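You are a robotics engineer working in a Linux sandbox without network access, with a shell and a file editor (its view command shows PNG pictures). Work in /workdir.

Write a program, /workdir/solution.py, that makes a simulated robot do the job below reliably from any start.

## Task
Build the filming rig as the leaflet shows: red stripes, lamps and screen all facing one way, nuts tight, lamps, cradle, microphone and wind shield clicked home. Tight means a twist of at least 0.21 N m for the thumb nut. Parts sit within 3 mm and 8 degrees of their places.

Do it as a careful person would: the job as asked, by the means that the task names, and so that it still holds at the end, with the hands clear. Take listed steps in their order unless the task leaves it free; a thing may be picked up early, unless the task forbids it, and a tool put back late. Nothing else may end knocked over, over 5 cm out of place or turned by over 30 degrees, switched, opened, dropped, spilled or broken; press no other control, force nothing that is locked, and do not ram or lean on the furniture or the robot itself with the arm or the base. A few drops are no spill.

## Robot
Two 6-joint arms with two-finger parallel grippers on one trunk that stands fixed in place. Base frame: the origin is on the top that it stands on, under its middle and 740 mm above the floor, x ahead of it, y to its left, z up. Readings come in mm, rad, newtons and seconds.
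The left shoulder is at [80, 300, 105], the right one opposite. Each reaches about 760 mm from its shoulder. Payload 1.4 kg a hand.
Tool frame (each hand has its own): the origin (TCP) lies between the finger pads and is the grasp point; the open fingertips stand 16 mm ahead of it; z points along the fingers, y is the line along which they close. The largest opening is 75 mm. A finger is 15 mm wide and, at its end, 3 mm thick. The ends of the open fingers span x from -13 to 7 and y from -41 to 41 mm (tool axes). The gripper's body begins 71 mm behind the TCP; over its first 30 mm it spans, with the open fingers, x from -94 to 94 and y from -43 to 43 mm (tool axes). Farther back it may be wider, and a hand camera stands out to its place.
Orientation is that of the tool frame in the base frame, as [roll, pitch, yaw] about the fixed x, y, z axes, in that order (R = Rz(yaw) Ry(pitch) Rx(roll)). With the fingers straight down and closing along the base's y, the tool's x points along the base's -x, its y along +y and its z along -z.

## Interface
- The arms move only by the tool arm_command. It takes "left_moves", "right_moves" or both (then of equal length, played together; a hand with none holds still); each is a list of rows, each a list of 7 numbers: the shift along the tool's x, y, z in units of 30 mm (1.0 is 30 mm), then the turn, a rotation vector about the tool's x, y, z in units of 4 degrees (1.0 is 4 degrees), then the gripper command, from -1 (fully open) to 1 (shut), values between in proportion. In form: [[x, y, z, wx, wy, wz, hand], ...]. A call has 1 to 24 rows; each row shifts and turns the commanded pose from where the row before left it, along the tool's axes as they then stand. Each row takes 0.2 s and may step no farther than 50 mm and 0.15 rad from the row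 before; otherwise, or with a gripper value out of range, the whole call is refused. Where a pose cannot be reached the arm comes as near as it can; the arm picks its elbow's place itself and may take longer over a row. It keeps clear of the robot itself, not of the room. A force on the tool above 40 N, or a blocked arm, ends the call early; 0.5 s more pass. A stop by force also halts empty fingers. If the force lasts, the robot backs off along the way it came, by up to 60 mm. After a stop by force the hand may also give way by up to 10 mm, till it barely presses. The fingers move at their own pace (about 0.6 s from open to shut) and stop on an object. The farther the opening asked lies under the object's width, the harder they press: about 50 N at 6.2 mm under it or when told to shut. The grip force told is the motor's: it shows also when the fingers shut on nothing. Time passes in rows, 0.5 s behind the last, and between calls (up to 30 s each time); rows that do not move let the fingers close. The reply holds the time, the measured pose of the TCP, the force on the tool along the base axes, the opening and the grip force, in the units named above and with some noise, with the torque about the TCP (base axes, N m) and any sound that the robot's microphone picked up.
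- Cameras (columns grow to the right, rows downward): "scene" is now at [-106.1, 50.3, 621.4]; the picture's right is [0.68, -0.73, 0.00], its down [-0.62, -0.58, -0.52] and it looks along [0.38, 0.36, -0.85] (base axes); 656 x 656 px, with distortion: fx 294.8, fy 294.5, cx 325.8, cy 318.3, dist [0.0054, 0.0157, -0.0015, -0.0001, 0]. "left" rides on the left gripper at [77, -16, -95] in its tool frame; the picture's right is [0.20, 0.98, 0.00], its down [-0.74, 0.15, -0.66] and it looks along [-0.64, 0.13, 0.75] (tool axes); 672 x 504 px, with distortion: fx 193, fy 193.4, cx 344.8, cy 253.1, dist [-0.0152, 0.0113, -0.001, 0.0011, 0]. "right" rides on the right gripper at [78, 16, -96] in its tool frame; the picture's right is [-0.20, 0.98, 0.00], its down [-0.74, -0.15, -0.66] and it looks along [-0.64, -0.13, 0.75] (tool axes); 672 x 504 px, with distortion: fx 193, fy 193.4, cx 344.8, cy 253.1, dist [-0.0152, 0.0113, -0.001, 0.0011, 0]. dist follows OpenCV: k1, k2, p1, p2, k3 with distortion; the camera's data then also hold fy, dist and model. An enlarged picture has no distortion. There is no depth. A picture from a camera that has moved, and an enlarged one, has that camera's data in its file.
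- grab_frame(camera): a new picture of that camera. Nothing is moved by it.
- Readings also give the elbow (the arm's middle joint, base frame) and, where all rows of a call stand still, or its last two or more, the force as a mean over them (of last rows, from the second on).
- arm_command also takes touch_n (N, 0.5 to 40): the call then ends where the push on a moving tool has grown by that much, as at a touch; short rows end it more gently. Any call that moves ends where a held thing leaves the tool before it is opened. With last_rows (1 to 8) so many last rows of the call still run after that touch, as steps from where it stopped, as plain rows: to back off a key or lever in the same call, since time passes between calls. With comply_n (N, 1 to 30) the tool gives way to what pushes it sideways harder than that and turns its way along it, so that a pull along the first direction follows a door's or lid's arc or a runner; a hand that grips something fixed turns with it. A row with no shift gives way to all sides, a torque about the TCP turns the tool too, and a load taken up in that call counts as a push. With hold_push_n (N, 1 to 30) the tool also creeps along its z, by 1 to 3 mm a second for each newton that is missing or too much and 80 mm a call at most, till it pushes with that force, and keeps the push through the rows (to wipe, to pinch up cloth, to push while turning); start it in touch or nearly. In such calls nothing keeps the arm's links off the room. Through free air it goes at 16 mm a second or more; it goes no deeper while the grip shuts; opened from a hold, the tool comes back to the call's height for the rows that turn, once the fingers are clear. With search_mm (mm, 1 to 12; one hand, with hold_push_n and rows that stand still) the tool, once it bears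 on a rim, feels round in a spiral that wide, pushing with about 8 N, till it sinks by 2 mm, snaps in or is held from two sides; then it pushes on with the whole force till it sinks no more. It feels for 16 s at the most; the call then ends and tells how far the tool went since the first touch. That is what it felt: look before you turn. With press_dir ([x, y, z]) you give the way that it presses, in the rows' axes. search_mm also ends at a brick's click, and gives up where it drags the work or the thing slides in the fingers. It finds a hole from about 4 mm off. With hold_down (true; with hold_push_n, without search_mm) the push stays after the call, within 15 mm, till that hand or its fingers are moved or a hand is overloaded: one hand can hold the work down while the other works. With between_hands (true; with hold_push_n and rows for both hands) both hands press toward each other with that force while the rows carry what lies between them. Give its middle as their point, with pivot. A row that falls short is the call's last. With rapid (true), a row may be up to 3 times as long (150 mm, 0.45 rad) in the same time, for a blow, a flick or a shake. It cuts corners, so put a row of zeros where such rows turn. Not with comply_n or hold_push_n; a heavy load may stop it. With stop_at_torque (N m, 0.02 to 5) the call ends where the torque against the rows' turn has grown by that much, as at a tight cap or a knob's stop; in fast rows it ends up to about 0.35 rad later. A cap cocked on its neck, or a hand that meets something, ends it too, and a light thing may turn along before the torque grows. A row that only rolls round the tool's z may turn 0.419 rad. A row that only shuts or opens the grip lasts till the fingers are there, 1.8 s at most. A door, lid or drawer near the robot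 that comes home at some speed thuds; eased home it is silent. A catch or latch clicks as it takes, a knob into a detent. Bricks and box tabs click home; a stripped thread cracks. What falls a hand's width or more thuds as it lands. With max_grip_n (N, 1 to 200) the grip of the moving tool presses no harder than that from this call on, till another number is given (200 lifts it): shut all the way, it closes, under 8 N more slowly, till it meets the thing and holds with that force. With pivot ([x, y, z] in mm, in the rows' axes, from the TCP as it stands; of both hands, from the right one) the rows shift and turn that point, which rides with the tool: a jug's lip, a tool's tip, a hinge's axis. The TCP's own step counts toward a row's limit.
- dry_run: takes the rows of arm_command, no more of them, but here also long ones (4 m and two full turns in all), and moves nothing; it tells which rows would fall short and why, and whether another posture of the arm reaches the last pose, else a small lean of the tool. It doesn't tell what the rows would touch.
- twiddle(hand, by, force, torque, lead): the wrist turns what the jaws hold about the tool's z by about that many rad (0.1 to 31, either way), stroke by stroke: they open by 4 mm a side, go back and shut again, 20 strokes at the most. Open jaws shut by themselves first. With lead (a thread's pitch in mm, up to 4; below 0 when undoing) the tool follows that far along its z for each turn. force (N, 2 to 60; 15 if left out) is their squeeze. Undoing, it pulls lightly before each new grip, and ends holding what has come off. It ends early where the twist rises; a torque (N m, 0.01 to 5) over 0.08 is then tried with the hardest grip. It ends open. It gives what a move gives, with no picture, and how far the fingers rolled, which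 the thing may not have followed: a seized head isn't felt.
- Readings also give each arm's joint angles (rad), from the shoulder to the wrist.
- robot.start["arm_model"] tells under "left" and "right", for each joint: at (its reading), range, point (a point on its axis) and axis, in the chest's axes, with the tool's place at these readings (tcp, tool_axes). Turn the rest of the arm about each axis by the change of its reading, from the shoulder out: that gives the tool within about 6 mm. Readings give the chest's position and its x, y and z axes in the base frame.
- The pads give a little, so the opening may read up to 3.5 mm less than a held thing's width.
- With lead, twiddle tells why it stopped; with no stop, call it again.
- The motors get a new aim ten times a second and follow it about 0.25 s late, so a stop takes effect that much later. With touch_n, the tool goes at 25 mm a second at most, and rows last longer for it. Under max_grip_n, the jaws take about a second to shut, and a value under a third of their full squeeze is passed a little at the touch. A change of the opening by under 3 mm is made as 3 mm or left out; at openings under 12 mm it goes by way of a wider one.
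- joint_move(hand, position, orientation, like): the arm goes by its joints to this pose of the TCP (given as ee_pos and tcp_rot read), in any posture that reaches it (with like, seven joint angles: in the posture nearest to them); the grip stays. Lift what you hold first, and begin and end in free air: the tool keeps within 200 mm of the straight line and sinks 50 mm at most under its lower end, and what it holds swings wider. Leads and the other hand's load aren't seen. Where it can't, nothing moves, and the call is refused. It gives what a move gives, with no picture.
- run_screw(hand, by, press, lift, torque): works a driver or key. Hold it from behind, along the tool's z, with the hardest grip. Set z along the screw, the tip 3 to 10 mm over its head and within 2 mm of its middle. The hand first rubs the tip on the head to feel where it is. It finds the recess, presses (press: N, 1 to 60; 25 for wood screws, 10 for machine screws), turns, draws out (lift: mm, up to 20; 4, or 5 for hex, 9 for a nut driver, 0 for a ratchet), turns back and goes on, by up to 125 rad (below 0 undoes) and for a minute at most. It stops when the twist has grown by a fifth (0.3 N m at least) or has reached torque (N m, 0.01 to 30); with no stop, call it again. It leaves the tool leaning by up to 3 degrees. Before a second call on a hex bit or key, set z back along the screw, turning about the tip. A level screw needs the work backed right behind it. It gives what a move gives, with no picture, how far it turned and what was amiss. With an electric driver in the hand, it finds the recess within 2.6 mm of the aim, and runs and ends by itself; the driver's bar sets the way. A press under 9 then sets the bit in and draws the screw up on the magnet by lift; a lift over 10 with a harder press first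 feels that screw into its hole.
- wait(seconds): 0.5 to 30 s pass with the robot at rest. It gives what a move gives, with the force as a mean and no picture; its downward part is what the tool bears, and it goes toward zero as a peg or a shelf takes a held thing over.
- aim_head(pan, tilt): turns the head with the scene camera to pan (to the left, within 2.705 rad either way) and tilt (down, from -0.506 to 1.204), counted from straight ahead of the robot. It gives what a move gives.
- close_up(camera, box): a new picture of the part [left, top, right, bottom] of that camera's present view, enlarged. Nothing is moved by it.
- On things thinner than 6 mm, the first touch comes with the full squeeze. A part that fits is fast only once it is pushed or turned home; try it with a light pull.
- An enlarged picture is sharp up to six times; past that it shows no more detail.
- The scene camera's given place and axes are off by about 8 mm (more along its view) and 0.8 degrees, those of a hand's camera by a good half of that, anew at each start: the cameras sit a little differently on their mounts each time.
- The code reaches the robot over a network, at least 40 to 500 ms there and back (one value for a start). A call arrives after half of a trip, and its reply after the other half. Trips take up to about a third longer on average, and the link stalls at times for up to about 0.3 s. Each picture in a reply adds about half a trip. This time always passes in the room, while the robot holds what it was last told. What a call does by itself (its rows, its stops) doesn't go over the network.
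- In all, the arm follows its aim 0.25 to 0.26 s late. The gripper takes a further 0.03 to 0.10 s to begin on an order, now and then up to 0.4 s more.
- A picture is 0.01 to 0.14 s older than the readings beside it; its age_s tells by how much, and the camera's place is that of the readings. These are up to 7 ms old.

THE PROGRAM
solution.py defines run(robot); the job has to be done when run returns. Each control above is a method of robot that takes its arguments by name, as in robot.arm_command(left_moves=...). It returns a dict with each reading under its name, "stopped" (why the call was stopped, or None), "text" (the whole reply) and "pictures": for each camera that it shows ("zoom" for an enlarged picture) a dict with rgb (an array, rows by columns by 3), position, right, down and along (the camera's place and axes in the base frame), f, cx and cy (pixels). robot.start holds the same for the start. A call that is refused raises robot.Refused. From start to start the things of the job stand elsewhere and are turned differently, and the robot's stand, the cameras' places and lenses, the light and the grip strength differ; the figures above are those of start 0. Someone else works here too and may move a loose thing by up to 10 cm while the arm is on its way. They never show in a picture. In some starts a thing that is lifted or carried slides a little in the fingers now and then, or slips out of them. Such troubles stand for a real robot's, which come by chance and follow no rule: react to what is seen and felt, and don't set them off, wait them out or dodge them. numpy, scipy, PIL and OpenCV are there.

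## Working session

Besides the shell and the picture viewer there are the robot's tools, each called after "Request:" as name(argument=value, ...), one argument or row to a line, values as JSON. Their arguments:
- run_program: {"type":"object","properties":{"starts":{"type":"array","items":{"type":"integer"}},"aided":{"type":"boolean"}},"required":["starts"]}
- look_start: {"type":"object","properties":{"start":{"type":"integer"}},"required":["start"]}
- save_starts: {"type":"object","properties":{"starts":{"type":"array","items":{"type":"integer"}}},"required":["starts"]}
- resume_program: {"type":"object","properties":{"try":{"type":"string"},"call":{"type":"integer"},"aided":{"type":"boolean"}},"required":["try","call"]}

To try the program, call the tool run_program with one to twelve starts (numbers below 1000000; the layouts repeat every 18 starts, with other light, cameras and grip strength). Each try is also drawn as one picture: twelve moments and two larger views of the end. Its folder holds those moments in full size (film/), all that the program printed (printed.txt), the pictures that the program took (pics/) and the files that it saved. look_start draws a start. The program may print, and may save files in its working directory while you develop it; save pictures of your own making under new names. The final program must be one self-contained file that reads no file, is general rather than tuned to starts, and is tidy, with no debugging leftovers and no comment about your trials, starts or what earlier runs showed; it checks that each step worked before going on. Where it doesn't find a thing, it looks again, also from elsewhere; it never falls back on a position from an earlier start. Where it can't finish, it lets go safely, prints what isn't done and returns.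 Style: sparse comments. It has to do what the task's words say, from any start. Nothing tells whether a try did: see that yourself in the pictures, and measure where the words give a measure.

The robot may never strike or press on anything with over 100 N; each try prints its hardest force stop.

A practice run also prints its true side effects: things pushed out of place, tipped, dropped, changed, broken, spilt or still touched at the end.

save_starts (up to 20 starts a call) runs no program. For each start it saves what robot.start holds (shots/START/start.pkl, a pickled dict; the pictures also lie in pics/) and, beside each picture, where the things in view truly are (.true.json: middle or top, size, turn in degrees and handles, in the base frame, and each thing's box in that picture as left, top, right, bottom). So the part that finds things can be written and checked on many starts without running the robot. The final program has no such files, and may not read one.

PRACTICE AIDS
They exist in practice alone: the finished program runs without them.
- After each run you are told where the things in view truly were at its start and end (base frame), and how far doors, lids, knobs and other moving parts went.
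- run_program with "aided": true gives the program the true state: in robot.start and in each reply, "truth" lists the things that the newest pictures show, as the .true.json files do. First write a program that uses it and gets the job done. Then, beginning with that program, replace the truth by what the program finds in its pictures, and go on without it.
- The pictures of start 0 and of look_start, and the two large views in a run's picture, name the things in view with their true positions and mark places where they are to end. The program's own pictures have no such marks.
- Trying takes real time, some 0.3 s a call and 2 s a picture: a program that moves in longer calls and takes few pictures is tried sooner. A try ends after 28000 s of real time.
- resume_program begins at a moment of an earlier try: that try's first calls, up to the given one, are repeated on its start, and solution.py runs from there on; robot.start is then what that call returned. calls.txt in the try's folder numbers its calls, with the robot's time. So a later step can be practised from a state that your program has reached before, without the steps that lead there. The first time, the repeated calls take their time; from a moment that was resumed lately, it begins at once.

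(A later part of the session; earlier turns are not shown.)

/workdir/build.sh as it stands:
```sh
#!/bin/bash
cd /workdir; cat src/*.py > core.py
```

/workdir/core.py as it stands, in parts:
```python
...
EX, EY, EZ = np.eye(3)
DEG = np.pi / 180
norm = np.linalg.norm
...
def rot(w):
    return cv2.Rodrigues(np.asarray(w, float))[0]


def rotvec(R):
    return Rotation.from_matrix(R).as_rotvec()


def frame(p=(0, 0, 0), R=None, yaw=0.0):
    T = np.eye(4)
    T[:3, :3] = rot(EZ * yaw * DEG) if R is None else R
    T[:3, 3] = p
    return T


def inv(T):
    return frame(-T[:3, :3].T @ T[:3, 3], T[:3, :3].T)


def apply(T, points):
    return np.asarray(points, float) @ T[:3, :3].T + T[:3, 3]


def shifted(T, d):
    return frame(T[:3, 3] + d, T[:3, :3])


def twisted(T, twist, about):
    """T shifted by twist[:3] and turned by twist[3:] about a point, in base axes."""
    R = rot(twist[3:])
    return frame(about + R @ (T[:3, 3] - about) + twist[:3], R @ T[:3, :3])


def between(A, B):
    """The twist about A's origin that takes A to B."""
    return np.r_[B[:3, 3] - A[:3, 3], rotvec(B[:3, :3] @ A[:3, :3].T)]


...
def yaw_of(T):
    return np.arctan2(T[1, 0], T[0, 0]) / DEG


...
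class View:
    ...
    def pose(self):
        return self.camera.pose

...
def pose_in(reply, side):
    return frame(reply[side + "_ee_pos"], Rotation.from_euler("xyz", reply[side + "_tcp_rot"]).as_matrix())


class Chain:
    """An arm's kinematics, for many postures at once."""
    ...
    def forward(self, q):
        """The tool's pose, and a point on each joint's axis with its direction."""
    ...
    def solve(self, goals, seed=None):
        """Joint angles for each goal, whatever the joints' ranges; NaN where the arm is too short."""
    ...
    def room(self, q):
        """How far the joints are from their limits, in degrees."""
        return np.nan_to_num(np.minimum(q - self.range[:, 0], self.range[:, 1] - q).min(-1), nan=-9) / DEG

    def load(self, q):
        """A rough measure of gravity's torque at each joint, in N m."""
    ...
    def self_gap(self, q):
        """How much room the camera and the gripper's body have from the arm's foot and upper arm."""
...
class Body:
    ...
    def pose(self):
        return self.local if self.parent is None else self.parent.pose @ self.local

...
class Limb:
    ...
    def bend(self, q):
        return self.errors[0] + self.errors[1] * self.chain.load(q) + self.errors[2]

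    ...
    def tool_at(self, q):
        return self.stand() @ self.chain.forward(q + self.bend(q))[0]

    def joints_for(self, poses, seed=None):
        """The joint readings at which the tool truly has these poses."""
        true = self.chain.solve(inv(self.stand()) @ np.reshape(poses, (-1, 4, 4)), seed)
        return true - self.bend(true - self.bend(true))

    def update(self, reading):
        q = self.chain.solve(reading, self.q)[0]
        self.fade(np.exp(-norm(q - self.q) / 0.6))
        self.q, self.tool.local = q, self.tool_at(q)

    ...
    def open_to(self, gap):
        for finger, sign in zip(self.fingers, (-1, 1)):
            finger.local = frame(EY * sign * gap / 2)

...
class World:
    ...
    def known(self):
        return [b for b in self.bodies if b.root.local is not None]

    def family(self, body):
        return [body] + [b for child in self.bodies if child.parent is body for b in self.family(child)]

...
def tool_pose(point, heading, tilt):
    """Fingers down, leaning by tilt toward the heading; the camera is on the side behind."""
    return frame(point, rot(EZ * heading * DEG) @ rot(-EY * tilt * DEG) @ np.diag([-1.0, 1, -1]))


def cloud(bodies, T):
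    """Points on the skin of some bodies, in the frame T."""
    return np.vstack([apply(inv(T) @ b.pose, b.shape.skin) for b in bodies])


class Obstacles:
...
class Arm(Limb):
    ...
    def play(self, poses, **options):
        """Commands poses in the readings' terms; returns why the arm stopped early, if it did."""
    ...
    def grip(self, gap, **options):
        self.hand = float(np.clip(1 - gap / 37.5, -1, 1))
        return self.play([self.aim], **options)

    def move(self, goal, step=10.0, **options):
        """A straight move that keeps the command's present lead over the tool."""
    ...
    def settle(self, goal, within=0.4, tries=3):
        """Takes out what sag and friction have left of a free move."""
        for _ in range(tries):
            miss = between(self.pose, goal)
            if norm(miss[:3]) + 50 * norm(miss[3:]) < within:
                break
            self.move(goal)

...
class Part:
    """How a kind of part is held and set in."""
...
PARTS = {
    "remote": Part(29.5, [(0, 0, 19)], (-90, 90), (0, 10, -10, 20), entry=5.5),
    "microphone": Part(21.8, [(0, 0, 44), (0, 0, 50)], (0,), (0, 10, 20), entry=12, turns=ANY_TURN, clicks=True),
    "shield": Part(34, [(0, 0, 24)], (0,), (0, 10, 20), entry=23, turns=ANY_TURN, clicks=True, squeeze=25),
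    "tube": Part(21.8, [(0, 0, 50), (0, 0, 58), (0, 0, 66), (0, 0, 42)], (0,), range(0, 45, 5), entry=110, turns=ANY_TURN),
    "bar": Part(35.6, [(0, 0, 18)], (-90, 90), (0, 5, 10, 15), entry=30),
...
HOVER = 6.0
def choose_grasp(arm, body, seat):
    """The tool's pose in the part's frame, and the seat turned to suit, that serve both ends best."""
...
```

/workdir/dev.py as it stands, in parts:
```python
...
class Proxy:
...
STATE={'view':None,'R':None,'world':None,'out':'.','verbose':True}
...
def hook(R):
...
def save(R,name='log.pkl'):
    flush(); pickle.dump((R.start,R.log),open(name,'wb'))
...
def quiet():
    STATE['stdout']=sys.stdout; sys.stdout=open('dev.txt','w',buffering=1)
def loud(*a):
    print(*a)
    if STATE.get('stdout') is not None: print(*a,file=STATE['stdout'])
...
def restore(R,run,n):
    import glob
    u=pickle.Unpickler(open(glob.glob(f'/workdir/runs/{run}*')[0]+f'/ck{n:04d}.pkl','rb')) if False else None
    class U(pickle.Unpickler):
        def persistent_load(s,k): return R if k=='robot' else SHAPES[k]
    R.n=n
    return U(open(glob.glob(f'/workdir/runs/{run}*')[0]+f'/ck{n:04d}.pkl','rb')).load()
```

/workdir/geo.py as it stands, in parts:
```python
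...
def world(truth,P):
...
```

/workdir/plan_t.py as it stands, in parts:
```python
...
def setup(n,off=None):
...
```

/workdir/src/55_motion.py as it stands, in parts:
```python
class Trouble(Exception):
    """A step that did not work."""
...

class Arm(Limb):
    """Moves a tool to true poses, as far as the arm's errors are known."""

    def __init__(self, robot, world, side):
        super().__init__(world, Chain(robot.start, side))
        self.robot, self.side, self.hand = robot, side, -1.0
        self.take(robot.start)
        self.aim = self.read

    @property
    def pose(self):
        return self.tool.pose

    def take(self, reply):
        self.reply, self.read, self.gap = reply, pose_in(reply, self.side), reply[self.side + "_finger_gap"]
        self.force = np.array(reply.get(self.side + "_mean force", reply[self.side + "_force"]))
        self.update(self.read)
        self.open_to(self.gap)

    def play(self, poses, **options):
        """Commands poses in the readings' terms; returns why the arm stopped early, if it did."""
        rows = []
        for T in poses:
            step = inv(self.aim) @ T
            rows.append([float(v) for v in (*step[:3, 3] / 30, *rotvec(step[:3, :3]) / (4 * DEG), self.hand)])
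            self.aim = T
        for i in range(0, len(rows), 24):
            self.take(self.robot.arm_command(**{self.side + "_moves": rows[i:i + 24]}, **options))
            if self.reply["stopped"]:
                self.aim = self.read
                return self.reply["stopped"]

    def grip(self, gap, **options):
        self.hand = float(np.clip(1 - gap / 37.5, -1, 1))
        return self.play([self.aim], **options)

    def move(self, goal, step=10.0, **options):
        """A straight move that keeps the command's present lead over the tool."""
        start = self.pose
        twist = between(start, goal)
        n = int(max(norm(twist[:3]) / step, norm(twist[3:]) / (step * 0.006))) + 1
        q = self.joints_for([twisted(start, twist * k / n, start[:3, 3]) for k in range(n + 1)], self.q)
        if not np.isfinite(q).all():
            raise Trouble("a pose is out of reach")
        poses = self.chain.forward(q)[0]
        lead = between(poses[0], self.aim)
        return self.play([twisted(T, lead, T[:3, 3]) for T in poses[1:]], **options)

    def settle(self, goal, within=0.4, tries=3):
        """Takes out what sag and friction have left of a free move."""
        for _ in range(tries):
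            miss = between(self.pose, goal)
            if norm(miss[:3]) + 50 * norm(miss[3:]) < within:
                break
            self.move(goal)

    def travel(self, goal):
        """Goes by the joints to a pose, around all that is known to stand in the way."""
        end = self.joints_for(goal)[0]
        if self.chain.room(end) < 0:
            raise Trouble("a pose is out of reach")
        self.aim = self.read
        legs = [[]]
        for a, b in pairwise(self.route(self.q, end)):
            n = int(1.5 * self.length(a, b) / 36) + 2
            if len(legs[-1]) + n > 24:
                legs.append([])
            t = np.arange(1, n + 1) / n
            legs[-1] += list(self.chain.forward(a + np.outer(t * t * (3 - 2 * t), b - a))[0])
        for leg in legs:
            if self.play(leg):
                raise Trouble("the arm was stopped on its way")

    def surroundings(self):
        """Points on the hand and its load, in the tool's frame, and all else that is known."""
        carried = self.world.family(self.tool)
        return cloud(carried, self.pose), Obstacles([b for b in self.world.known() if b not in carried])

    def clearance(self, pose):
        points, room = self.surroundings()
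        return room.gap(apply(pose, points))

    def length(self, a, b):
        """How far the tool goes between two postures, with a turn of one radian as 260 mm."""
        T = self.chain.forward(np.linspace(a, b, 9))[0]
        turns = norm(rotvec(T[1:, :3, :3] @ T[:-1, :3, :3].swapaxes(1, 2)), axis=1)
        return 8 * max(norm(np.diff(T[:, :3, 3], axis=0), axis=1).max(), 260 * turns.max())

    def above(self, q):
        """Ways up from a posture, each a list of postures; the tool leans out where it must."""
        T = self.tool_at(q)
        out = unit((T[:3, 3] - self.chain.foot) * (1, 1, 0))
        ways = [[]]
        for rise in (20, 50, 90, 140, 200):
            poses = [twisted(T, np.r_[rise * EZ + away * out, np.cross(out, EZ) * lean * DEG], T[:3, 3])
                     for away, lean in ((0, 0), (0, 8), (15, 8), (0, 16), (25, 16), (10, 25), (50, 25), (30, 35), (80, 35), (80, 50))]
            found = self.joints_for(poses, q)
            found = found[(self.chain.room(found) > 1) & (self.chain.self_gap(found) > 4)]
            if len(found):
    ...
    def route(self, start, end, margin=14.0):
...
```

View /workdir/pics/sheet.png

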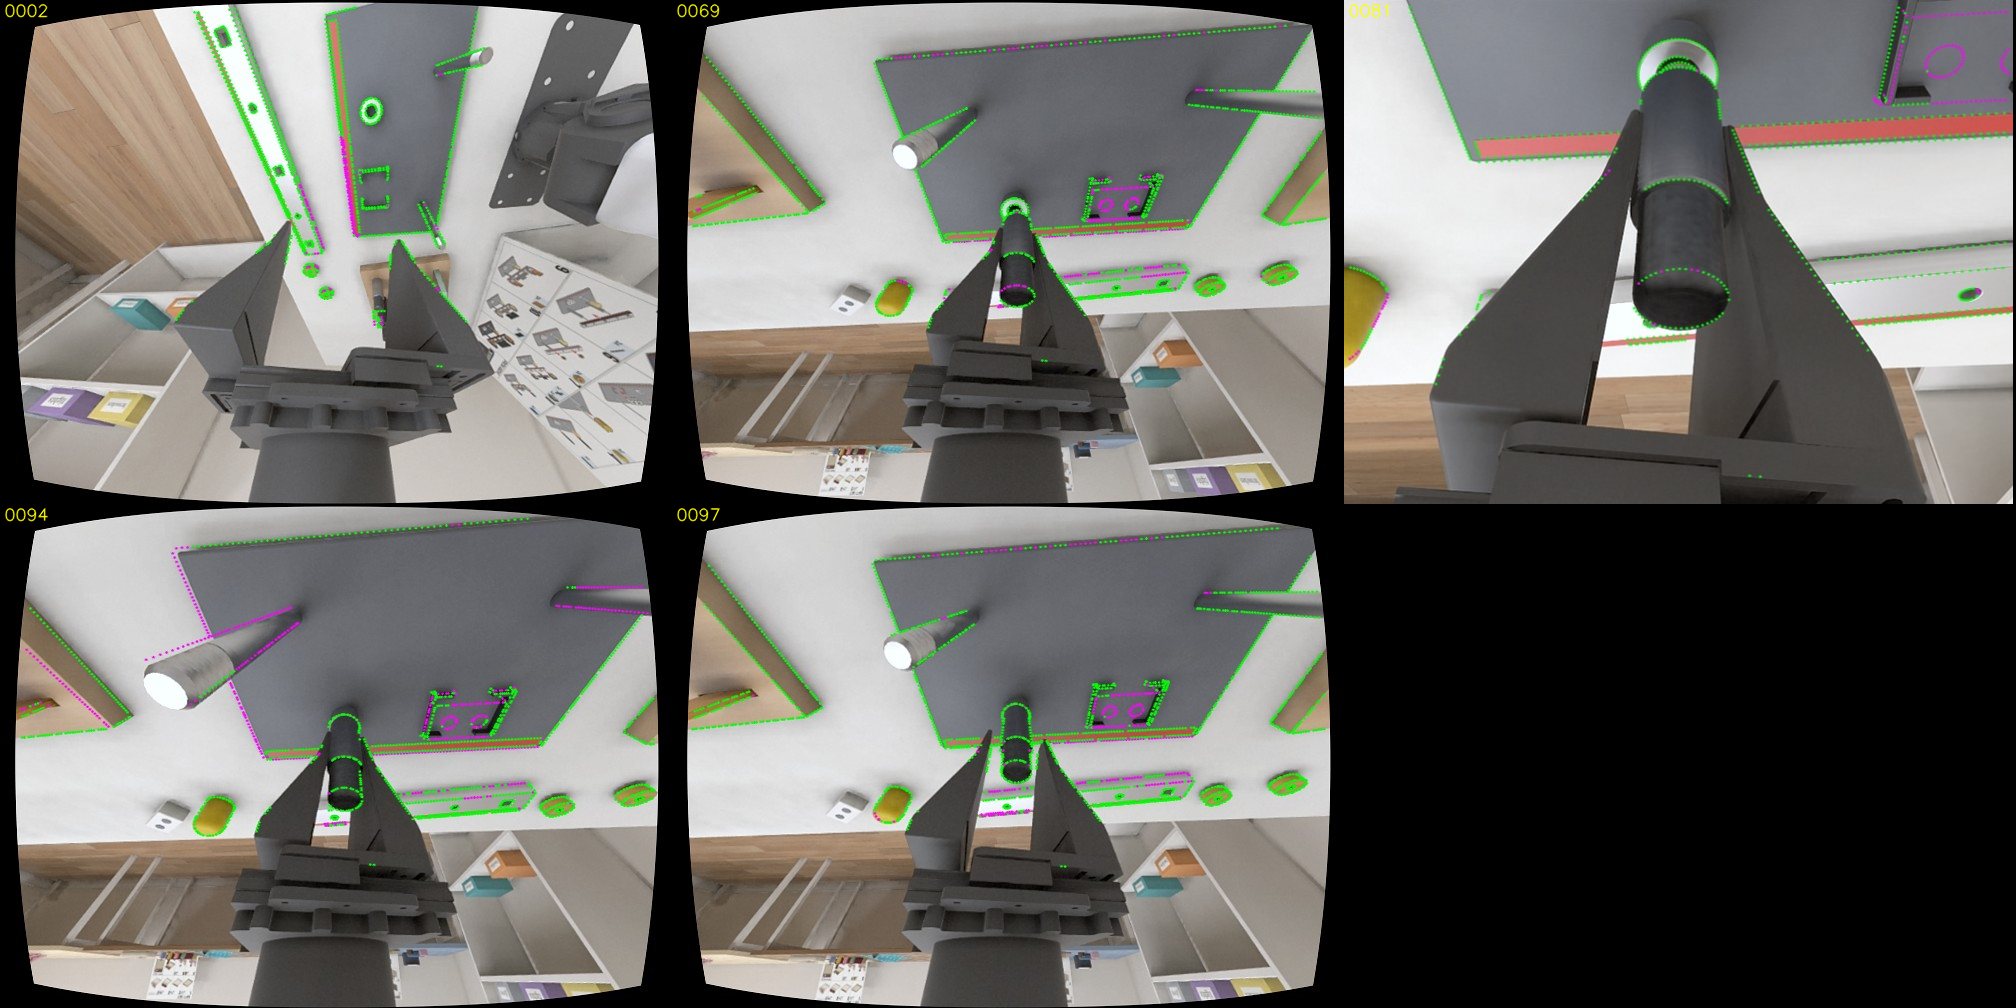

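```bash
cd /workdir
cat >> dev.py <<'E'
def extra(r): return [l for l in r['text'].split('\n') if l and not l.startswith(('left_','right_','chest','head','time','left joints','right joints','truth'))]
def st(a,tag=''):
    print(f'  [{STATE["R"].n}] t{a.reply["time_s"]:.0f} {tag} read',a.read[:3,3].round(1),'lead',between(a.read,a.aim)[:3].round(1),'F',a.force,'gap',a.gap,*extra(a.reply))
def rel(body,seat):
    d=between(seat,body.pose); return d[:3].round(2),(d[3:]/DEG).round(1)
E
cat > solution.py <<'E'
import sys; sys.path.insert(0,'/workdir')
from dev import *
def run(robot):
    quiet(); R=Proxy(robot); hook(R); t=time.time()
    try:
        B=restore(R,'012_start0',81); a=B.left; body=B.microphone; seat=B.base.pose@frame((30,-50,14),yaw=yaw_of(inv(B.base.pose)@body.pose))
        goal=lambda d: shifted(seat,d)@inv(body.local)
        def s(tag): st(a,tag); print('       rel',*rel(body,seat))
        for i in range(3): a.play([a.aim]); s('still')
        print(a.reply['text'])
        for k in range(3):
          for ax in (EX,EY):
            c=a.aim; a.play([shifted(c,ax*amp) for amp in (3,3,-2.5,-2.5,2,2,-1.5,-1.5,1,1,-.5,-.5,0,0)]); s('degauss')
        for i in range(5): a.play([shifted(a.aim,.4*EY)]); s('y+.4')
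        for i in range(5): a.play([shifted(a.aim,-.4*EY)]); s('y-.4')
        a.settle(goal((3.5,0,16))); s('off')
        a.move(goal((3.5,0,0)),step=2,touch_n=4); s('touch')
        a.play([a.aim]*3); s('still'); print(a.reply['text'])
        a.move(goal((3.5,0,18))); s('up')
        a.move(goal((3.5,0,13))); s('down')
        d=[float(v) for v in a.read[:3,:3].T@-EZ]
        a.play([a.aim]*2,hold_push_n=25,search_mm=5,press_dir=d); s('search'); print(a.reply['text'])
        a.aim=a.read
        a.play([a.aim]*3); s('still')
        for i in range(4): a.play([shifted(a.aim,4*EY)]*3); s('side')
        a.play([shifted(a.aim,-16*EY)]*3); s('back')
        a.grip(36); s('open'); a.move(shifted(a.pose,40*EZ)); s('up')
    except Exception: loud(traceback.format_exc())
    save(R); loud('real',time.time()-t,R.times)
E
```

```text
(no output)
```

Request:
resume_program(
  try="012_start0",
  call=81,
  aided=true,
)

```text
start 0: the program ran to its end; ended at 203 s after 35 calls; force stops 0; side effects: none; picture: runs/013_start0/film.png
truly, at the start (base frame, mm): rig base middle [240.0, 400.0, 61.0], turned 90.0 degrees; cross bar middle [395.0, 383.0, 7.0], turned 87.0 degrees; spacer tube middle [272.0, 727.0, 44.0], turned 98.0 degrees; battery pack middle [195.0, 55.0, 31.0], turned 82.0 degrees; warm filter middle [245.0, 48.0, 35.0], turned 82.0 degrees; spacer tube middle [263.0, 788.0, 44.0], turned 98.0 degrees; battery pack middle [209.0, 150.0, 31.0], turned 82.0 degrees; warm filter middle [258.0, 143.0, 35.0], turned 82.0 degrees; smartphone middle [158.0, 710.0, 40.0], turned 98.0 degrees; shutter remote middle [393.0, 79.0, 9.0], turned 61.0 degrees; thumb nut middle [447.0, 617.0, 8.0], turned 83.0 degrees; video lamp middle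 [132.0, 64.0, 44.0], turned 82.0 degrees; thumb nut middle [398.0, 697.0, 8.0], turned 105.0 degrees; video lamp middle [146.0, 159.0, 44.0], turned 82.0 degrees; phone cradle middle [213.0, 718.0, 45.0], turned 98.0 degrees; stick microphone middle [281.0, 665.0, 49.0], turned 98.0 degrees
truly, at the end (base frame, mm): rig base middle [240.0, 400.0, 61.0], turned 90.0 degrees; cross bar middle [395.0, 383.0, 7.0], turned 87.0 degrees; battery pack middle [195.0, 55.0, 31.0], turned 82.0 degrees; warm filter middle [245.0, 48.0, 35.0], turned 82.0 degrees; battery pack middle [209.0, 150.0, 31.0], turned 82.0 degrees; warm filter middle [258.0, 143.0, 35.0], turned 82.0 degrees; smartphone middle [158.0, 710.0, 40.0], turned 98.0 degrees; shutter remote middle [270.0, 444.0, 21.0], turned 90.0 degrees; thumb nut middle [447.0, 617.0, 8.0], turned 83.0 degrees; video lamp middle [132.0, 64.0, 44.0], turned 82.0 degrees; thumb nut middle [398.0, 697.0, 8.0], turned 105.0 degrees; video lamp middle [146.0, 159.0, 44.0], turned 82.0 degrees; phone cradle middle [213.0, 718.0, 45.0], turned 98.0 degrees; stick microphone middle [349.0, 356.0, 11.0], turned -33.0 degrees; wind shield middle [359.0, 180.0, 20.0], turned 62.0 degrees; lamp holder middle [192.0, 104.0, 10.0], turned 82.0 degrees
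real 100.73508381843567 {'arm_command': array([ 35.  , 100.56])}
```

```bash
cd /workdir && cat runs/013_start0/dev.txt | grep -v "^right_\|^chest\|^head\|elbow\|joint" | cut -c1-330 | awk '/^ +rel/{printf " %s\n",$0;next}{printf "\n%s",$0}' | grep -v '^$'
```

```text
  [82] t134 still read [270.4 350.   69.2] lead [-4.   0.5 -2.2] F [-0.72 -0.18 -0.5 ] gap 20.6        rel [ 0.01  0.35 14.32] [0.1 0.2 0. ]
  [83] t135 still read [270.5 350.   69.2] lead [-4.1  0.5 -2.2] F [-0.53 -0.21 -0.64] gap 20.6        rel [ 0.11  0.35 14.32] [0.1 0.2 0. ]
  [84] t136 still read [270.5 350.   69.2] lead [-4.1  0.5 -2.2] F [-0.63 -0.26 -0.77] gap 20.6        rel [ 0.11  0.35 14.32] [0.1 0.2 0. ]
time_s: 135.7
left_ee_pos: [270.5, 350.0, 69.2]
left_tcp_rot: [3.082, 0.076, -2.913]
left_force: [-0.2, -0.3, -0.7]
left_mean force: [-0.63, -0.26, -0.77]
left_torque: [0.0, -0.01, 0.04]
left_finger_gap: 20.6
left_grasp_force: 50.2
  [85] t139 degauss read [271.  350.1  70. ] lead [-4.6  0.4 -3. ] F [-0.3  0.3 -0.4] gap 20.6        rel [ 0.6   0.45 15.12] [0.1 0.2 0. ]
  [86] t143 degauss read [271.1 350.   70.2] lead [-4.7  0.5 -3.2] F [-0.3  0.2 -0.1] gap 20.6        rel [ 0.7   0.34 15.32] [0.1 0.2 0. ]
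  [87] t146 degauss read [271.1 349.8  70.1] lead [-4.7  0.7 -3.1] F [ 0.   0.6 -0.4] gap 20.6        rel [ 0.7   0.12 15.22] [0.1 0.2 0.1]
  [88] t150 degauss read [271.  350.1  70.1] lead [-4.6  0.4 -3.1] F [ 0.6 -0.1 -1.2] gap 20.6        rel [ 0.61  0.45 15.23] [0.1 0.2 0.1]
  [89] t153 degauss read [269.8 349.4  70.4] lead [-3.4  1.1 -3.4] F [ 0.2  1.3 -1.1] gap 20.6        rel [-0.72 -0.31 15.47] [0.  0.3 0.2]
  [90] t157 degauss read [270.  349.7  70.7] lead [-3.6  0.8 -3.7] F [ 0.7  0.  -0.4] gap 20.6        rel [-0.43  0.03 15.81] [0.  0.2 0.2]
  [91] t158 y+.4 read [270.  349.7  70.7] lead [-3.6  1.2 -3.7] F [-0.7 -0.9 -0.6] gap 20.6        rel [-0.43  0.03 15.81] [0.  0.2 0.2]
  [92] t159 y+.4 read [270.  349.7  70.8] lead [-3.6  1.6 -3.8] F [-0.1 -0.1 -0.9] gap 20.6        rel [-0.43  0.03 15.91] [0.  0.2 0.2]
  [93] t160 y+.4 read [270.1 350.1  70.8] lead [-3.7  1.6 -3.8] F [-0.1 -0.3 -1.3] gap 20.6        rel [-0.3   0.44 15.91] [0.  0.2 0.1]
  [94] t161 y+.4 read [270.  350.3  70.8] lead [-3.6  1.8 -3.8] F [ 0.7 -0.9 -1.4] gap 20.6        rel [-0.4   0.66 15.91] [0.  0.2 0.1]
  [95] t162 y+.4 read [270.  350.3  70.8] lead [-3.6  2.2 -3.8] F [ 0.5 -0.3 -0.8] gap 20.6        rel [-0.4   0.66 15.91] [0.  0.2 0.1]
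  [96] t163 y-.4 read [270.  350.5  70.8] lead [-3.6  1.6 -3.8] F [ 0.1 -0.4  0. ] gap 20.6        rel [-0.39  0.88 15.92] [0.  0.2 0.1]
  [97] t164 y-.4 read [270.  350.5  70.8] lead [-3.6  1.2 -3.8] F [ 0.5  0.4 -0.8] gap 20.6        rel [-0.4   0.91 15.91] [0.1 0.2 0.2]
  [98] t165 y-.4 read [270.2 350.3  70.9] lead [-3.8  1.  -3.9] F [ 0.1 -0.5 -0.5] gap 20.6        rel [-0.21  0.69 16.01] [0.1 0.2 0.1]
  [99] t166 y-.4 read [270.2 349.6  70.9] lead [-3.8  1.3 -3.9] F [1.  0.9 0.2] gap 20.6        rel [-0.23 -0.07 16.  ] [0.1 0.2 0. ]
  [100] t167 y-.4 read [270.2 350.   70.8] lead [-3.8  0.5 -3.8] F [-0.6  0.1  0.2] gap 20.6        rel [-0.21  0.37 15.9 ] [0.1 0.2 0. ]
  [103] t170 off read [274.6 350.   71. ] lead [-3.1  0.5 -3.2] F [-0.2  0.  -1.6] gap 20.4        rel [ 4.28  0.27 16.17] [-0.   0.1 -0. ]
   [104] STOP stopped in row 5 (left hand): the force on the tool changed by as much as was asked; the commanded pose now lies on the row's line, as far along as the tool got
  [104] t171 touch read [274.6 350.   67.9] lead [0. 0. 0.] F [-0.6  0.8 -0.1] gap 20.4 stopped in row 5 (left hand): the force on the tool changed by as much as was asked; the commanded pose now lies on the row's line, as far along as the tool got        rel [ 4.41  0.38 13.11] [ 0.1 -0.1  0. ]
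  [105] t173 still read [274.9 350.2  67.7] lead [-0.3 -0.2  0.2] F [1.08 0.37 0.67] gap 20.4        rel [ 4.91  0.58 13.  ] [ 0.1 -0.3 -0. ]
time_s: 172.7
left_ee_pos: [274.9, 350.2, 67.7]
left_tcp_rot: [3.084, 0.084, -2.913]
left_force: [0.5, 0.6, 1.5]
left_mean force: [1.08, 0.37, 0.67]
left_torque: [0.02, 0.0, -0.02]
left_finger_gap: 20.4
left_grasp_force: 50.0
  [106] t174 up read [272.3 349.3  69.6] lead [1.2 0.2 3.4] F [ 0.   0.6 -0.4] gap 20.4        rel [ 1.92 -0.37 14.71] [0.  0.2 0. ]
  [107] t174 down read [272.5 349.7  69.4] lead [2.4 0.2 1.8] F [-2.3 -0.4 -1.3] gap 20.4        rel [ 2.16  0.   14.53] [-0.1  0.2  0.2]
  [108] t192 search read [273.7 352.2  67. ] lead [ 1.2 -2.3  4.2] F [-0.89 -0.35  8.99] gap 20.4 the left tool went since the first touch: [-1.3, 1.6, 0.1]        rel [ 5.44  1.85 13.27] [-2.  -2.5  0.1]
time_s: 192.1
left_ee_pos: [273.7, 352.2, 67.0]
left_tcp_rot: [3.13, 0.11, -2.903]
left_force: [-1.4, -3.2, 10.0]
left_mean force: [-0.89, -0.35, 8.99]
left_torque: [-0.03, -0.03, 0.06]
left_finger_gap: 20.4
left_grasp_force: 50.1
the left tool went since the first touch: [-1.3, 1.6, 0.1]
  [109] t193 still read [273.7 352.2  67. ] lead [0. 0. 0.] F [-1.01 -3.09  9.38] gap 20.4        rel [ 5.44  1.85 13.27] [-2.  -2.5  0.1]
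  [110] t195 side read [273.6 353.1  67. ] lead [0.1 3.1 0. ] F [-0.29 -4.27  9.05] gap 20.4        rel [ 5.41  2.42 13.36] [-2.8 -2.5  0.2]
  [111] t196 side read [273.3 355.   66.9] lead [0.4 5.2 0.1] F [-1.58 -3.66  9.29] gap 20.4        rel [ 5.25  4.24 13.34] [-3.3 -2.6  0.1]
  [112] t198 side read [273.4 358.9  66.9] lead [0.3 5.3 0.1] F [-0.27 -3.37  7.09] gap 20.4        rel [ 5.43  8.52 13.33] [-3.2 -2.6  0. ]
  [113] t199 side read [273.7 363.7  66.6] lead [0.  4.5 0.4] F [-0.98 -2.6   8.96] gap 20.4        rel [ 5.81 13.81 13.01] [-3.  -2.6  0.1]
  [114] t200 back read [275.  360.8  66.9] lead [-1.3 -8.6  0.1] F [0.61 0.98 9.35] gap 20.4        rel [ 6.72 12.11 12.93] [-0.2 -2.2 -0.1]
  [115] t201 open read [267.6 359.2  60.4] lead [ 6.1 -7.   6.6] F [-0.01 -0.09  3.37] gap 35.6        rel [-1.55 10.37  5.92] [-0.5 -0.9  0.1]
  [116] t203 up read [271.2 360.2  93. ] lead [ 2.9 -7.7 14. ] F [-1.7  0.  -1.6] gap 35.6        rel [ 1.62 11.35 38.43] [-0.3 -0.6  0.1]
real 100.73508381843567 {'arm_command': array([ 35.  , 100.56])}
```

```bash
cd /workdir && cat > stiff.py <<'E'
from dev import *
import glob
def series(run):
    s,l=pickle.load(open(glob.glob(f'runs/{run}*')[0]+'/log.pkl','rb'))
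    ch=Chain(s,'left'); aim=pose_in(s,'left'); out=[]; q=ch.at
    for k,kw,r in l:
        if k!='arm_command' or 'left_moves' not in kw: continue
        for row in kw['left_moves']: aim=aim@frame(np.array(row[:3])*30,rot(np.array(row[3:6])*4*DEG))
        if r['stopped']: break
        T=pose_in(r,'left'); q=ch.solve(T,q)[0]; qc=ch.solve(aim,q)[0]
        _,p,a=ch.forward(q); F=np.array(r.get('left_mean force',r['left_force'])); M=np.array(r['left_torque'])
        tau=(np.cross(T[:3,3]-p,F)/1000+M)*a
        out.append(np.r_[qc-q,tau.sum(1),ch.load(q),F])
    return np.array(out)
if __name__=='__main__':
  for run in sys.argv[1:]:
    D=series(run)
    for j in range(6):
        A=np.c_[D[:,6+j],D[:,12+j],np.ones(len(D))]; c=np.linalg.lstsq(A,D[:,j],rcond=None)[0]
        print(run,j,'K',(-1/c[0]).round(1),'load deg/Nm',(c[1]/DEG).round(3),'off',(c[2]/DEG).round(2),'res deg',((A@c-D[:,j]).std()/DEG).round(2),'tau range',D[:,6+j].min().round(2),D[:,6+j].max().round(2))
E
python3 stiff.py 012_start0 012_start2
```

```text
012_start0 0 K 248.7 load deg/Nm 0.0 off -0.02 res deg 0.2 tau range -0.45 0.42
012_start0 1 K 120.2 load deg/Nm 0.001 off 0.03 res deg 0.25 tau range -3.82 0.8
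012_start0 2 K 110.1 load deg/Nm -0.246 off 1.4 res deg 0.35 tau range -4.2 1.67
012_start0 3 K 130.5 load deg/Nm 0.164 off -0.53 res deg 0.94 tau range -1.06 1.1
012_start0 4 K 30.3 load deg/Nm -1.25 off 0.09 res deg 0.34 tau range -0.39 0.23
012_start0 5 K 66.8 load deg/Nm -7.513 off 0.02 res deg 0.29 tau range -0.25 0.16
012_start2 0 K -1005.2 load deg/Nm 0.0 off -0.08 res deg 0.12 tau range -0.5 0.59
012_start2 1 K 109.9 load deg/Nm 0.027 off -0.13 res deg 0.34 tau range -3.11 1.61
012_start2 2 K 115.9 load deg/Nm -0.553 off 2.75 res deg 0.33 tau range -3.76 1.81
012_start2 3 K 132.7 load deg/Nm 0.631 off -0.3 res deg 0.69 tau range -1.58 0.92
012_start2 4 K 106.2 load deg/Nm -2.195 off 0.07 res deg 0.24 tau range -0.27 0.27
012_start2 5 K 607.5 load deg/Nm -1.161 off 0.01 res deg 0.19 tau range -0.19 0.16
```

```bash
cd /workdir && python3 - <<'E'
from stiff import *
for run in ('012_start0','012_start2'):
    D=series(run)
    print('dq(deg) | tau | F')
    for i,d in enumerate(D):
        if d[20]>3 or i%6==0: print(i,(d[:6]/DEG).round(1),d[6:12].round(2),d[12:18].round(1)[1:4],d[18:].round(1))
E
```

```text
dq(deg) | tau | F
0 [ 0.  -0.4  0.4 -0.1 -0.1  0.3] [ 0.03 -0.27 -1.17 -0.66 -0.16  0.15] [3.7 5.1 0.4] [3.  0.  3.1]
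6 [-0.3  0.2  0.1 -0.4 -0.3 -0.1] [ 0.21 -0.   -0.04 -0.01 -0.11  0.05] [7.1 5.3 0.6] [ 0.7 -0.1  0.2]
12 [ 0.1  0.2  0.1 -0.2  0.3  0.4] [-0.26 -0.3  -0.34 -0.1   0.07  0.02] [9.5 4.8 0.1] [0.9 0.2 0.8]
18 [-0.1  0.1  0.3 -0.6  0.   0.1] [ 0.04 -0.06 -0.17 -0.04 -0.07  0.03] [5.8 4.7 0. ] [0.5 0.1 0.4]
24 [ 0.3 -0.1 -0.1 -0.   0.3  0.7] [ 0.09 -0.02  0.15  0.14 -0.03 -0.06] [5.7 4.7 0.1] [-0.4 -0.5  0.2]
30 [-0.1  0.1  0.3 -0.3  0.1 -0.1] [-0.08 -0.17 -0.4  -0.2   0.03  0.01] [5.8 4.7 0.1] [0.6 0.8 0.5]
34 [ 0.   0.8  0.6 -1.1  0.9  0.4] [-0.09 -1.23 -1.    0.28 -0.16 -0.04] [5.8 4.6 0.1] [-0.3  0.2  5.5]
35 [ 0.2  1.2  1.4 -2.3  1.2  0.7] [ 0.06 -2.16 -2.05  0.24 -0.39 -0.04] [5.8 4.6 0.1] [0.9 0.4 9.4]
36 [ 0.2  1.8  2.4 -4.   1.4  0.7] [-0.43 -3.38 -2.84  0.72 -0.21 -0.18] [5.8 4.6 0.1] [-1.   1.6 15.2]
37 [ 0.2  1.2  2.2 -3.4  1.6  0.6] [-0.41 -3.03 -2.61  0.22 -0.24 -0.07] [5.8 4.6 0.1] [-0.7  1.4 12.1]
42 [ 0.3  0.2  0.3 -0.4 -0.2  0.2] [ 0.26 -0.62 -0.99 -0.61 -0.02  0.01] [10.3  5.2  0.3] [2.1 2.  1.3]
48 [ 0.2 -0.2  0.2 -0.5  0.6  0.2] [-0.09  0.07 -0.2  -0.26  0.05  0.02] [4.3 5.1 0.3] [ 1.   0.5 -0.5]
54 [-0.2  0.2 -0.2  0.1  0.  -0.3] [ 0.19  0.38  1.19  0.63 -0.19  0.03] [4.3 5.1 0.3] [-2.7 -1.5 -1.6]
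60 [-0.1 -0.1  0.4 -0.5 -0.2 -0.2] [ 0.02 -0.04 -0.56 -0.43 -0.   -0.03] [4.3 5.1 0.3] [1.9 0.5 0.1]
66 [-0.5  0.4  0.8 -1.3  0.2 -0.4] [ 0.09 -1.07 -1.63 -0.25 -0.04 -0.03] [4.3 5.  0.3] [1.7 0.1 5.2]
67 [-0.4  0.8  1.3 -2.1  0.2 -0.4] [ 0.16 -1.8  -2.03  0.26 -0.02 -0.02] [4.3 5.  0.3] [ 0.2 -0.6  9.4]
68 [-0.3  1.4  2.2 -3.4  0.3 -0.3] [ 0.42 -2.79 -3.31  0.15 -0.23  0.1 ] [4.3 5.  0.3] [ 1.2 -1.9 14. ]
69 [-0.4  2.2  3.1 -4.9  0.3 -0.5] [ 0.06 -3.82 -4.2   0.47  0.06 -0.01] [4.3 5.  0.3] [-0.1 -0.4 19.3]
70 [-0.3  1.   0.5 -1.5  0.3 -0.4] [-0.01 -0.96 -1.03  0.18  0.03 -0.01] [4.4 4.9 0.3] [-0.1  0.   5.1]
dq(deg) | tau | F
0 [ 0.  -0.2  0.1  0.3 -0.1  0.5] [ 0.3   0.06 -0.14 -0.21 -0.24  0.07] [3.7 5.1 0.4] [ 1.1 -1.2  0. ]
6 [-0.1  0.4 -0.7  0.8  0.1  0.1] [-0.11 -0.12 -0.19 -0.14  0.06  0.01] [8.3 5.1 0.6] [0.  0.5 0.4]
12 [-0.   0.1  0.  -0.1  0.5 -0. ] [-0.25 -0.31 -0.64 -0.48  0.05 -0.  ] [10.9  5.5  0.6] [0.3 2.1 0.4]
17 [ 0.1 -0.7  0.3 -0.1  0.3  0. ] [-0.06 -0.95 -1.79 -1.58  0.03  0.16] [8.9 5.4 1.1] [2.3 5.  4.2]
18 [ 0.1 -0.3  0.1 -0.   0.2  0.1] [ 0.06 -0.29 -0.83 -0.43 -0.07  0.05] [3.  5.2 0.4] [1.8 0.3 1.2]
24 [-0.2 -0.3 -0.1  0.4  0.2 -0.1] [-0.09  0.05  0.05 -0.04  0.07  0.01] [3.  5.1 0.4] [ 0.   0.4 -0.4]
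30 [-0.1 -0.1  0.   0.2  0.2 -0. ] [ 0.07 -0.17 -0.58 -0.35 -0.07  0.05] [3.  5.1 0.4] [1.5 0.1 0.5]
34 [-0.3  0.2  0.5 -0.9 -0.2 -0.2] [ 0.1  -0.64 -0.54  0.21 -0.14  0.  ] [3.1 5.1 0.4] [-1.1 -0.9  3.6]
35 [-0.1  1.1  0.8 -1.8 -0.   0.1] [-0.14 -1.13 -1.2   0.32  0.05 -0.09] [3.  5.1 0.4] [-1.7  0.3  6.9]
36 [ 0.   1.9  1.4 -3.1  0.1  0.4] [-0.5  -2.02 -1.71  0.82  0.27 -0.19] [3.  5.1 0.4] [-4.9  1.2 12.1]
37 [-0.   1.6  1.9  0.3  1.4 -0.2] [ 0.15 -2.23 -2.74  0.09 -0.27 -0.04] [3.2 5.2 0.5] [-0.9 -0.7 12.2]
42 [ 0.   0.1  0.2 -0.3 -0.  -0.1] [ 0.12 -0.42 -0.77 -0.37  0.02 -0.01] [7.5 5.1 0.3] [1.4 1.1 1.2]
48 [-0.2  0.1 -0.2  0.1 -0.2 -0.2] [-0.02 -0.14 -0.54 -0.3   0.    0.02] [4.2 5.2 0.3] [ 1.4 -0.4  0.7]
54 [-0.2 -0.2 -0.1  0.   0.1  0.1] [-0.03  0.13  0.53  0.35  0.02 -0.  ] [4.3 5.1 0.3] [-1.4  0.5 -0.4]
60 [-0.   0.1 -0.2  0.2  0.2 -0.2] [ 0.02  0.04 -0.17 -0.22 -0.    0.  ] [4.3 5.1 0.3] [ 0.8 -0.3 -0.4]
64 [-0.2  0.1  0.1 -0.   0.1  0. ] [-0.05 -0.76 -0.92  0.09  0.04 -0.  ] [4.3 5.1 0.3] [0.3 0.1 4.1]
65 [-0.1  0.3  0.3 -0.3  0.1  0.1] [ 0.22 -0.9  -1.12  0.03 -0.16  0.05] [4.3 5.1 0.3] [ 0.1 -1.1  4.6]
66 [-0.   0.7  0.8 -1.   0.1  0.2] [-0.23 -1.48 -1.95 -0.02  0.18 -0.04] [4.3 5.1 0.3] [1.3 0.7 7.6]
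67 [ 0.1  1.1  1.6 -2.2  0.2  0.1] [ 0.06 -1.68 -1.4   0.69 -0.03  0.02] [4.3 5.  0.3] [-1.9  0.2  9.1]
68 [ 0.   1.7  2.4 -3.4  0.3  0.1] [ 0.05 -3.11 -3.76  0.41  0.14 -0.04] [4.3 5.  0.3] [ 0.9 -0.4 16.9]
69 [-0.1 -0.1 -0.  -0.9  0.1 -0.1] [-0.01 -0.78 -0.78  0.27  0.06 -0.04] [4.4 4.9 0.3] [-0.2  0.2  4.5]
```

```bash
cd /workdir && python3 - <<'E'
import re
p='src/55_motion.py'; s=open(p).read()
a=s.index('class Arm(Limb)'); b=s.index('    def surroundings')
s=s[:a]+'''class Arm(Limb):
    """Moves a tool to true poses, as far as the arm's errors are known.

    The joints are springs, so the arm presses by aiming its joints past a target posture.
    """
    STIFFNESS = np.array([80.0, 80, 80, 10, 10, 10])

    def __init__(self, robot, world, side):
        super().__init__(world, Chain(robot.start, side))
        self.robot, self.side, self.hand, self.heard = robot, side, -1.0, ""
        self.take(robot.start)
        self.rest()

    @property
    def pose(self):
        return self.tool.pose

    def rest(self):
        """Takes it that the command is where the tool is."""
        self.aim, self.target, self.trim, self.lead = self.read, self.q, np.zeros(6), np.zeros(6)

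    def take(self, reply):
        self.reply, self.read, self.gap = reply, pose_in(reply, self.side), reply[self.side + "_finger_gap"]
        self.force = np.array(reply.get(self.side + "_mean force", reply[self.side + "_force"]))
        self.heard += str(reply.get("heard", ""))
        self.update(self.read)
        self.open_to(self.gap)

    def play(self, postures, **options):
        rows = []
        for T in self.chain.forward(np.reshape(postures, (-1, 6)))[0]:
            step = inv(self.aim) @ T
            rows.append([float(v) for v in (*step[:3, 3] / 30, *rotvec(step[:3, :3]) / (4 * DEG), self.hand)])
            self.aim = T
        for i in range(0, len(rows), 24):
            self.take(self.robot.arm_command(**{self.side + "_moves": rows[i:i + 24]}, **options))
            if self.reply["stopped"]:
                self.rest()
                raise Trouble(self.reply["stopped"])

    def grip(self, gap, **options):
        self.hand = float(np.clip(1 - gap / 37.5, -1, 1))
        self.play(self.target + self.lead, **options)

    def follow(self, poses, push=0.0, at=None):
        """Goes through poses close to each other, and ends pressing down at a point with a force."""
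        q = self.joints_for(poses, self.target)
        if not np.isfinite(q).all():
            raise Trouble("a pose is out of reach")
        T, points, axes = self.chain.forward(q[-1] + self.bend(q[-1]))
        torque = (np.cross((T[:3, 3] if at is None else at) - points, -EZ * push / 1000) * axes).sum(1)
        lead = self.trim + torque / self.STIFFNESS
        steps = max(len(q), int(np.abs(lead - self.lead).max() / (2 * DEG)) + 1)
        q = q[np.minimum(np.arange(steps), len(q) - 1)] + np.linspace(self.lead, lead, steps + 1)[1:]
        self.target, self.lead = q[-1] - lead, lead
        self.play(q)

    def move(self, goal, step=10.0, **options):
        start = self.tool_at(self.target)
        twist = between(start, goal)
        n = int(max(norm(twist[:3]) / step, norm(twist[3:]) / (step * 0.006))) + 1
        self.follow([twisted(start, twist * (k + 1) / n, start[:3, 3]) for k in range(n)], **options)

    def learn(self, gain=0.8):
        """Makes up, from the next move on, for what sag and friction have left of a free move."""
        self.trim = self.trim + gain * (self.target - self.q)

    def settle(self, goal, within=0.6, tries=3):
        for _ in range(tries):
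            self.move(goal)
            self.learn()
            if norm(between(self.pose, goal)[:3]) < within:
                break

    def travel(self, goal):
        """Goes by the joints to a pose, around all that is known to stand in the way."""
        end = self.joints_for(goal)[0]
        if self.chain.room(end) < 0:
            raise Trouble("a pose is out of reach")
        legs = [[]]
        for a, b in pairwise(self.route(self.q, end)):
            n = int(1.5 * self.length(a, b) / 36) + 2
            if len(legs[-1]) + n > 24:
                legs.append([])
            t = np.arange(1, n + 1) / n
            legs[-1] += list(a + np.outer(t * t * (3 - 2 * t), b - a))
        self.target, self.trim, self.lead = end, np.zeros(6), np.zeros(6)
        for leg in filter(len, legs):
            self.play(leg)

'''+s[b:]
open(p,'w').write(s)
E
cat > /tmp/bt.py <<'E'
import sys;sys.path.insert(0,'/workdir')
from plan_t import *
for drop,pts in ((8,[(-2,0,50),(-3,0,52),(-3,0,55),(-5,0,55),(-5,0,58),(-7,0,56)]),(14,[(0,0,50),(-2,0,50),(-3,0,52),(-3,0,55),(-5,0,55)])):
  PARTS['battery']=Part(35.6,pts,(0,),range(0,60,5),entry=47,drop=drop)
  for n,off in ((2,0),(2,-5),(2,5),(4,-5),(0,-5)):
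    B=setup(n,(0,0,0,off,0,0));w=B.left
    for b,par,at in steps(B):
        if b.kind=='battery':
          try:
            G,turn=choose_grasp(w,b,par.pose@frame(at));P=PARTS[b.kind]
            Tp=par.pose@frame(at,yaw=turn)@G;q=w.joints_for([b.pose@G,Tp,shifted(Tp,EZ*(P.entry+HOVER))])
            print(drop,n,off,G[:3,3].round(),'tilt',round(np.arcsin(-G[2,0])/DEG),'room',w.chain.room(q).round(),'self',w.chain.self_gap(q).round())
          except Trouble as e: print(drop,n,off,'FAIL')
        b.parent,b.local=par,frame(at)
E
./build.sh; python3 /tmp/bt.py
```

```text
8 2 0 FAIL
8 2 0 FAIL
8 2 -5 FAIL
8 2 -5 FAIL
8 2 5 [-3.  0. 52.] tilt 25 room [32. 15.  4.] self [228. 100. 114.]
8 2 5 [-3.  0. 52.] tilt 25 room [40. 15.  4.] self [182.  93. 107.]
8 4 -5 FAIL
8 4 -5 FAIL
8 0 -5 FAIL
8 0 -5 FAIL
14 2 0 [ 0.  0. 50.] tilt 35 room [29. 13.  2.] self [217.  82. 100.]
14 2 0 [ 0.  0. 50.] tilt 35 room [37. 13.  2.] self [166.  72.  93.]
14 2 -5 FAIL
14 2 -5 FAIL
14 2 5 [ 0.  0. 50.] tilt 20 room [31. 14.  3.] self [227. 102. 114.]
14 2 5 [ 0.  0. 50.] tilt 20 room [39. 14.  3.] self [183.  93. 104.]
14 4 -5 FAIL
14 4 -5 FAIL
14 0 -5 [ 0.  0. 50.] tilt 40 room [43. 10.  2.] self [111.  13.  46.]
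14 0 -5 FAIL
```

```bash
cd /workdir && cat > /tmp/bt.py <<'E'
import sys;sys.path.insert(0,'/workdir')
from plan_t import *
kind=sys.argv[1]; n=int(sys.argv[2]); off=float(sys.argv[3]); pts=eval(sys.argv[4]); drops=eval(sys.argv[5]); hov=float(sys.argv[6])
B=setup(n,(0,0,0,off,0,0));w=B.left
for b,par,at in steps(B):
    if b.kind==kind:
        P=PARTS[kind]; seat=par.pose@frame(at); hand=B.world.family(w.tool)
        O=[x for x in B.world.known() if x not in hand and x is not b]
        w.open_to(P.width+8); pc=cloud(hand,w.tool.pose)
        def worst(T): 
            g=[(Obstacles([o]).gap(apply(T,pc),15),o.kind) for o in O if norm(o.pose[:3,3]-T[:3,3])<300]; return '%.1f %s'%min(g)
        for pt in pts:
          for tilt in range(20,75,10):
            G=tool_pose(pt,0,tilt); q=w.joints_for([b.pose@G,shifted(seat@G,drops[0]*EZ),shifted(seat@G,hov*EZ)])
            print(pt,tilt,'room',w.chain.room(q).round(),'self',w.chain.self_gap(q).round(),'pick',worst(b.pose@G),'| place',[worst(shifted(seat@G,d*EZ)) for d in drops])
    b.parent,b.local=par,frame(at)
E
python3 /tmp/bt.py battery 2 -5 "[(0,0,50),(-4,0,50)]" "(8,14,20)" 50; python3 - <<'E'
import sys;sys.path.insert(0,'/workdir')
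from plan_t import *
B=setup(2);print((B.left.chain.range/DEG).round())
E
```

```text
(0, 0, 50) 20 room [21.  3. -6.] self [199.  80.  88.] pick 15.0 battery | place ['-0.3 lamp', '2.5 lamp', '8.3 lamp']
(0, 0, 50) 30 room [23.  5. -3.] self [204.  77.  89.] pick 15.0 battery | place ['-1.3 lamp', '3.3 lamp', '9.3 lamp']
(0, 0, 50) 40 room [25.  6. -2.] self [204.  71.  86.] pick 15.0 battery | place ['-1.1 lamp', '4.5 lamp', '9.7 lamp']
(0, 0, 50) 50 room [26.  4. -4.] self [197.  62.  79.] pick 15.0 battery | place ['0.7 lamp', '4.0 lamp', '9.9 lamp']
(0, 0, 50) 60 room [ 24.  -1. -10.] self [186.  52.  68.] pick 14.6 battery | place ['-0.9 lamp', '5.1 lamp', '11.1 lamp']
(0, 0, 50) 70 room [ 17. -13. -22.] self [170.  40.  54.] pick -9.7 battery | place ['0.6 lamp', '6.6 lamp', '12.6 lamp']
(-4, 0, 50) 20 room [21.  2. -7.] self [199.  78.  87.] pick 15.0 battery | place ['-0.2 lamp', '5.7 lamp', '9.7 lamp']
(-4, 0, 50) 30 room [23.  5. -4.] self [203.  75.  87.] pick 15.0 battery | place ['2.0 lamp', '4.3 lamp', '9.7 lamp']
(-4, 0, 50) 40 room [25.  5. -3.] self [203.  69.  84.] pick 15.0 battery | place ['0.4 lamp', '5.0 lamp', '11.0 lamp']
(-4, 0, 50) 50 room [25.  3. -6.] self [196.  60.  76.] pick 15.0 battery | place ['0.9 lamp', '6.3 lamp', '11.0 lamp']
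(-4, 0, 50) 60 room [ 23.  -4. -13.] self [184.  50.  65.] pick 14.6 battery | place ['2.7 lamp', '5.7 lamp', '11.4 lamp']
(-4, 0, 50) 70 room [ 15. -16. -25.] self [168.  37.  51.] pick -9.7 battery | place ['1.0 lamp', '6.7 lamp', '12.7 lamp']
(0, 0, 50) 20 room [29.  3. -6.] self [154.  72.  80.] pick 15.0 bar | place ['-0.3 lamp', '2.5 lamp', '8.3 lamp']
(0, 0, 50) 30 room [31.  5. -3.] self [153.  68.  80.] pick 15.0 bar | place ['-1.3 lamp', '3.3 lamp', '9.3 lamp']
(0, 0, 50) 40 room [33.  6. -2.] self [151.  59.  76.] pick 15.0 bar | place ['-1.1 lamp', '4.5 lamp', '9.7 lamp']
(0, 0, 50) 50 room [33.  4. -4.] self [150.  44.  67.] pick 15.0 bar | place ['0.7 lamp', '4.0 lamp', '9.9 lamp']
(0, 0, 50) 60 room [ 25.  -1. -10.] self [149.  32.  56.] pick 14.6 bar | place ['-0.9 lamp', '5.1 lamp', '11.1 lamp']
(0, 0, 50) 70 room [ 13. -13. -22.] self [139.  26.  45.] pick -9.7 bar | place ['0.6 lamp', '6.6 lamp', '12.6 lamp']
(-4, 0, 50) 20 room [29.  2. -7.] self [153.  72.  80.] pick 15.0 bar | place ['-0.2 lamp', '5.7 lamp', '9.7 lamp']
(-4, 0, 50) 30 room [31.  5. -4.] self [152.  68.  81.] pick 15.0 bar | place ['2.0 lamp', '4.3 lamp', '9.7 lamp']
(-4, 0, 50) 40 room [32.  5. -3.] self [150.  59.  76.] pick 15.0 bar | place ['0.4 lamp', '5.0 lamp', '11.0 lamp']
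(-4, 0, 50) 50 room [32.  3. -6.] self [149.  44.  67.] pick 15.0 bar | place ['0.9 lamp', '6.3 lamp', '11.0 lamp']
(-4, 0, 50) 60 room [ 24.  -4. -13.] self [148.  32.  55.] pick 14.6 bar | place ['2.7 lamp', '5.7 lamp', '11.4 lamp']
(-4, 0, 50) 70 room [ 11. -16. -25.] self [137.  26.  45.] pick -9.7 bar | place ['1.0 lamp', '6.7 lamp', '12.7 lamp']
[[-148.  173.]
 [ -88.  118.]
 [   2.  175.]
 [ -88.   88.]
 [   2.  178.]
 [-118.  118.]]
```

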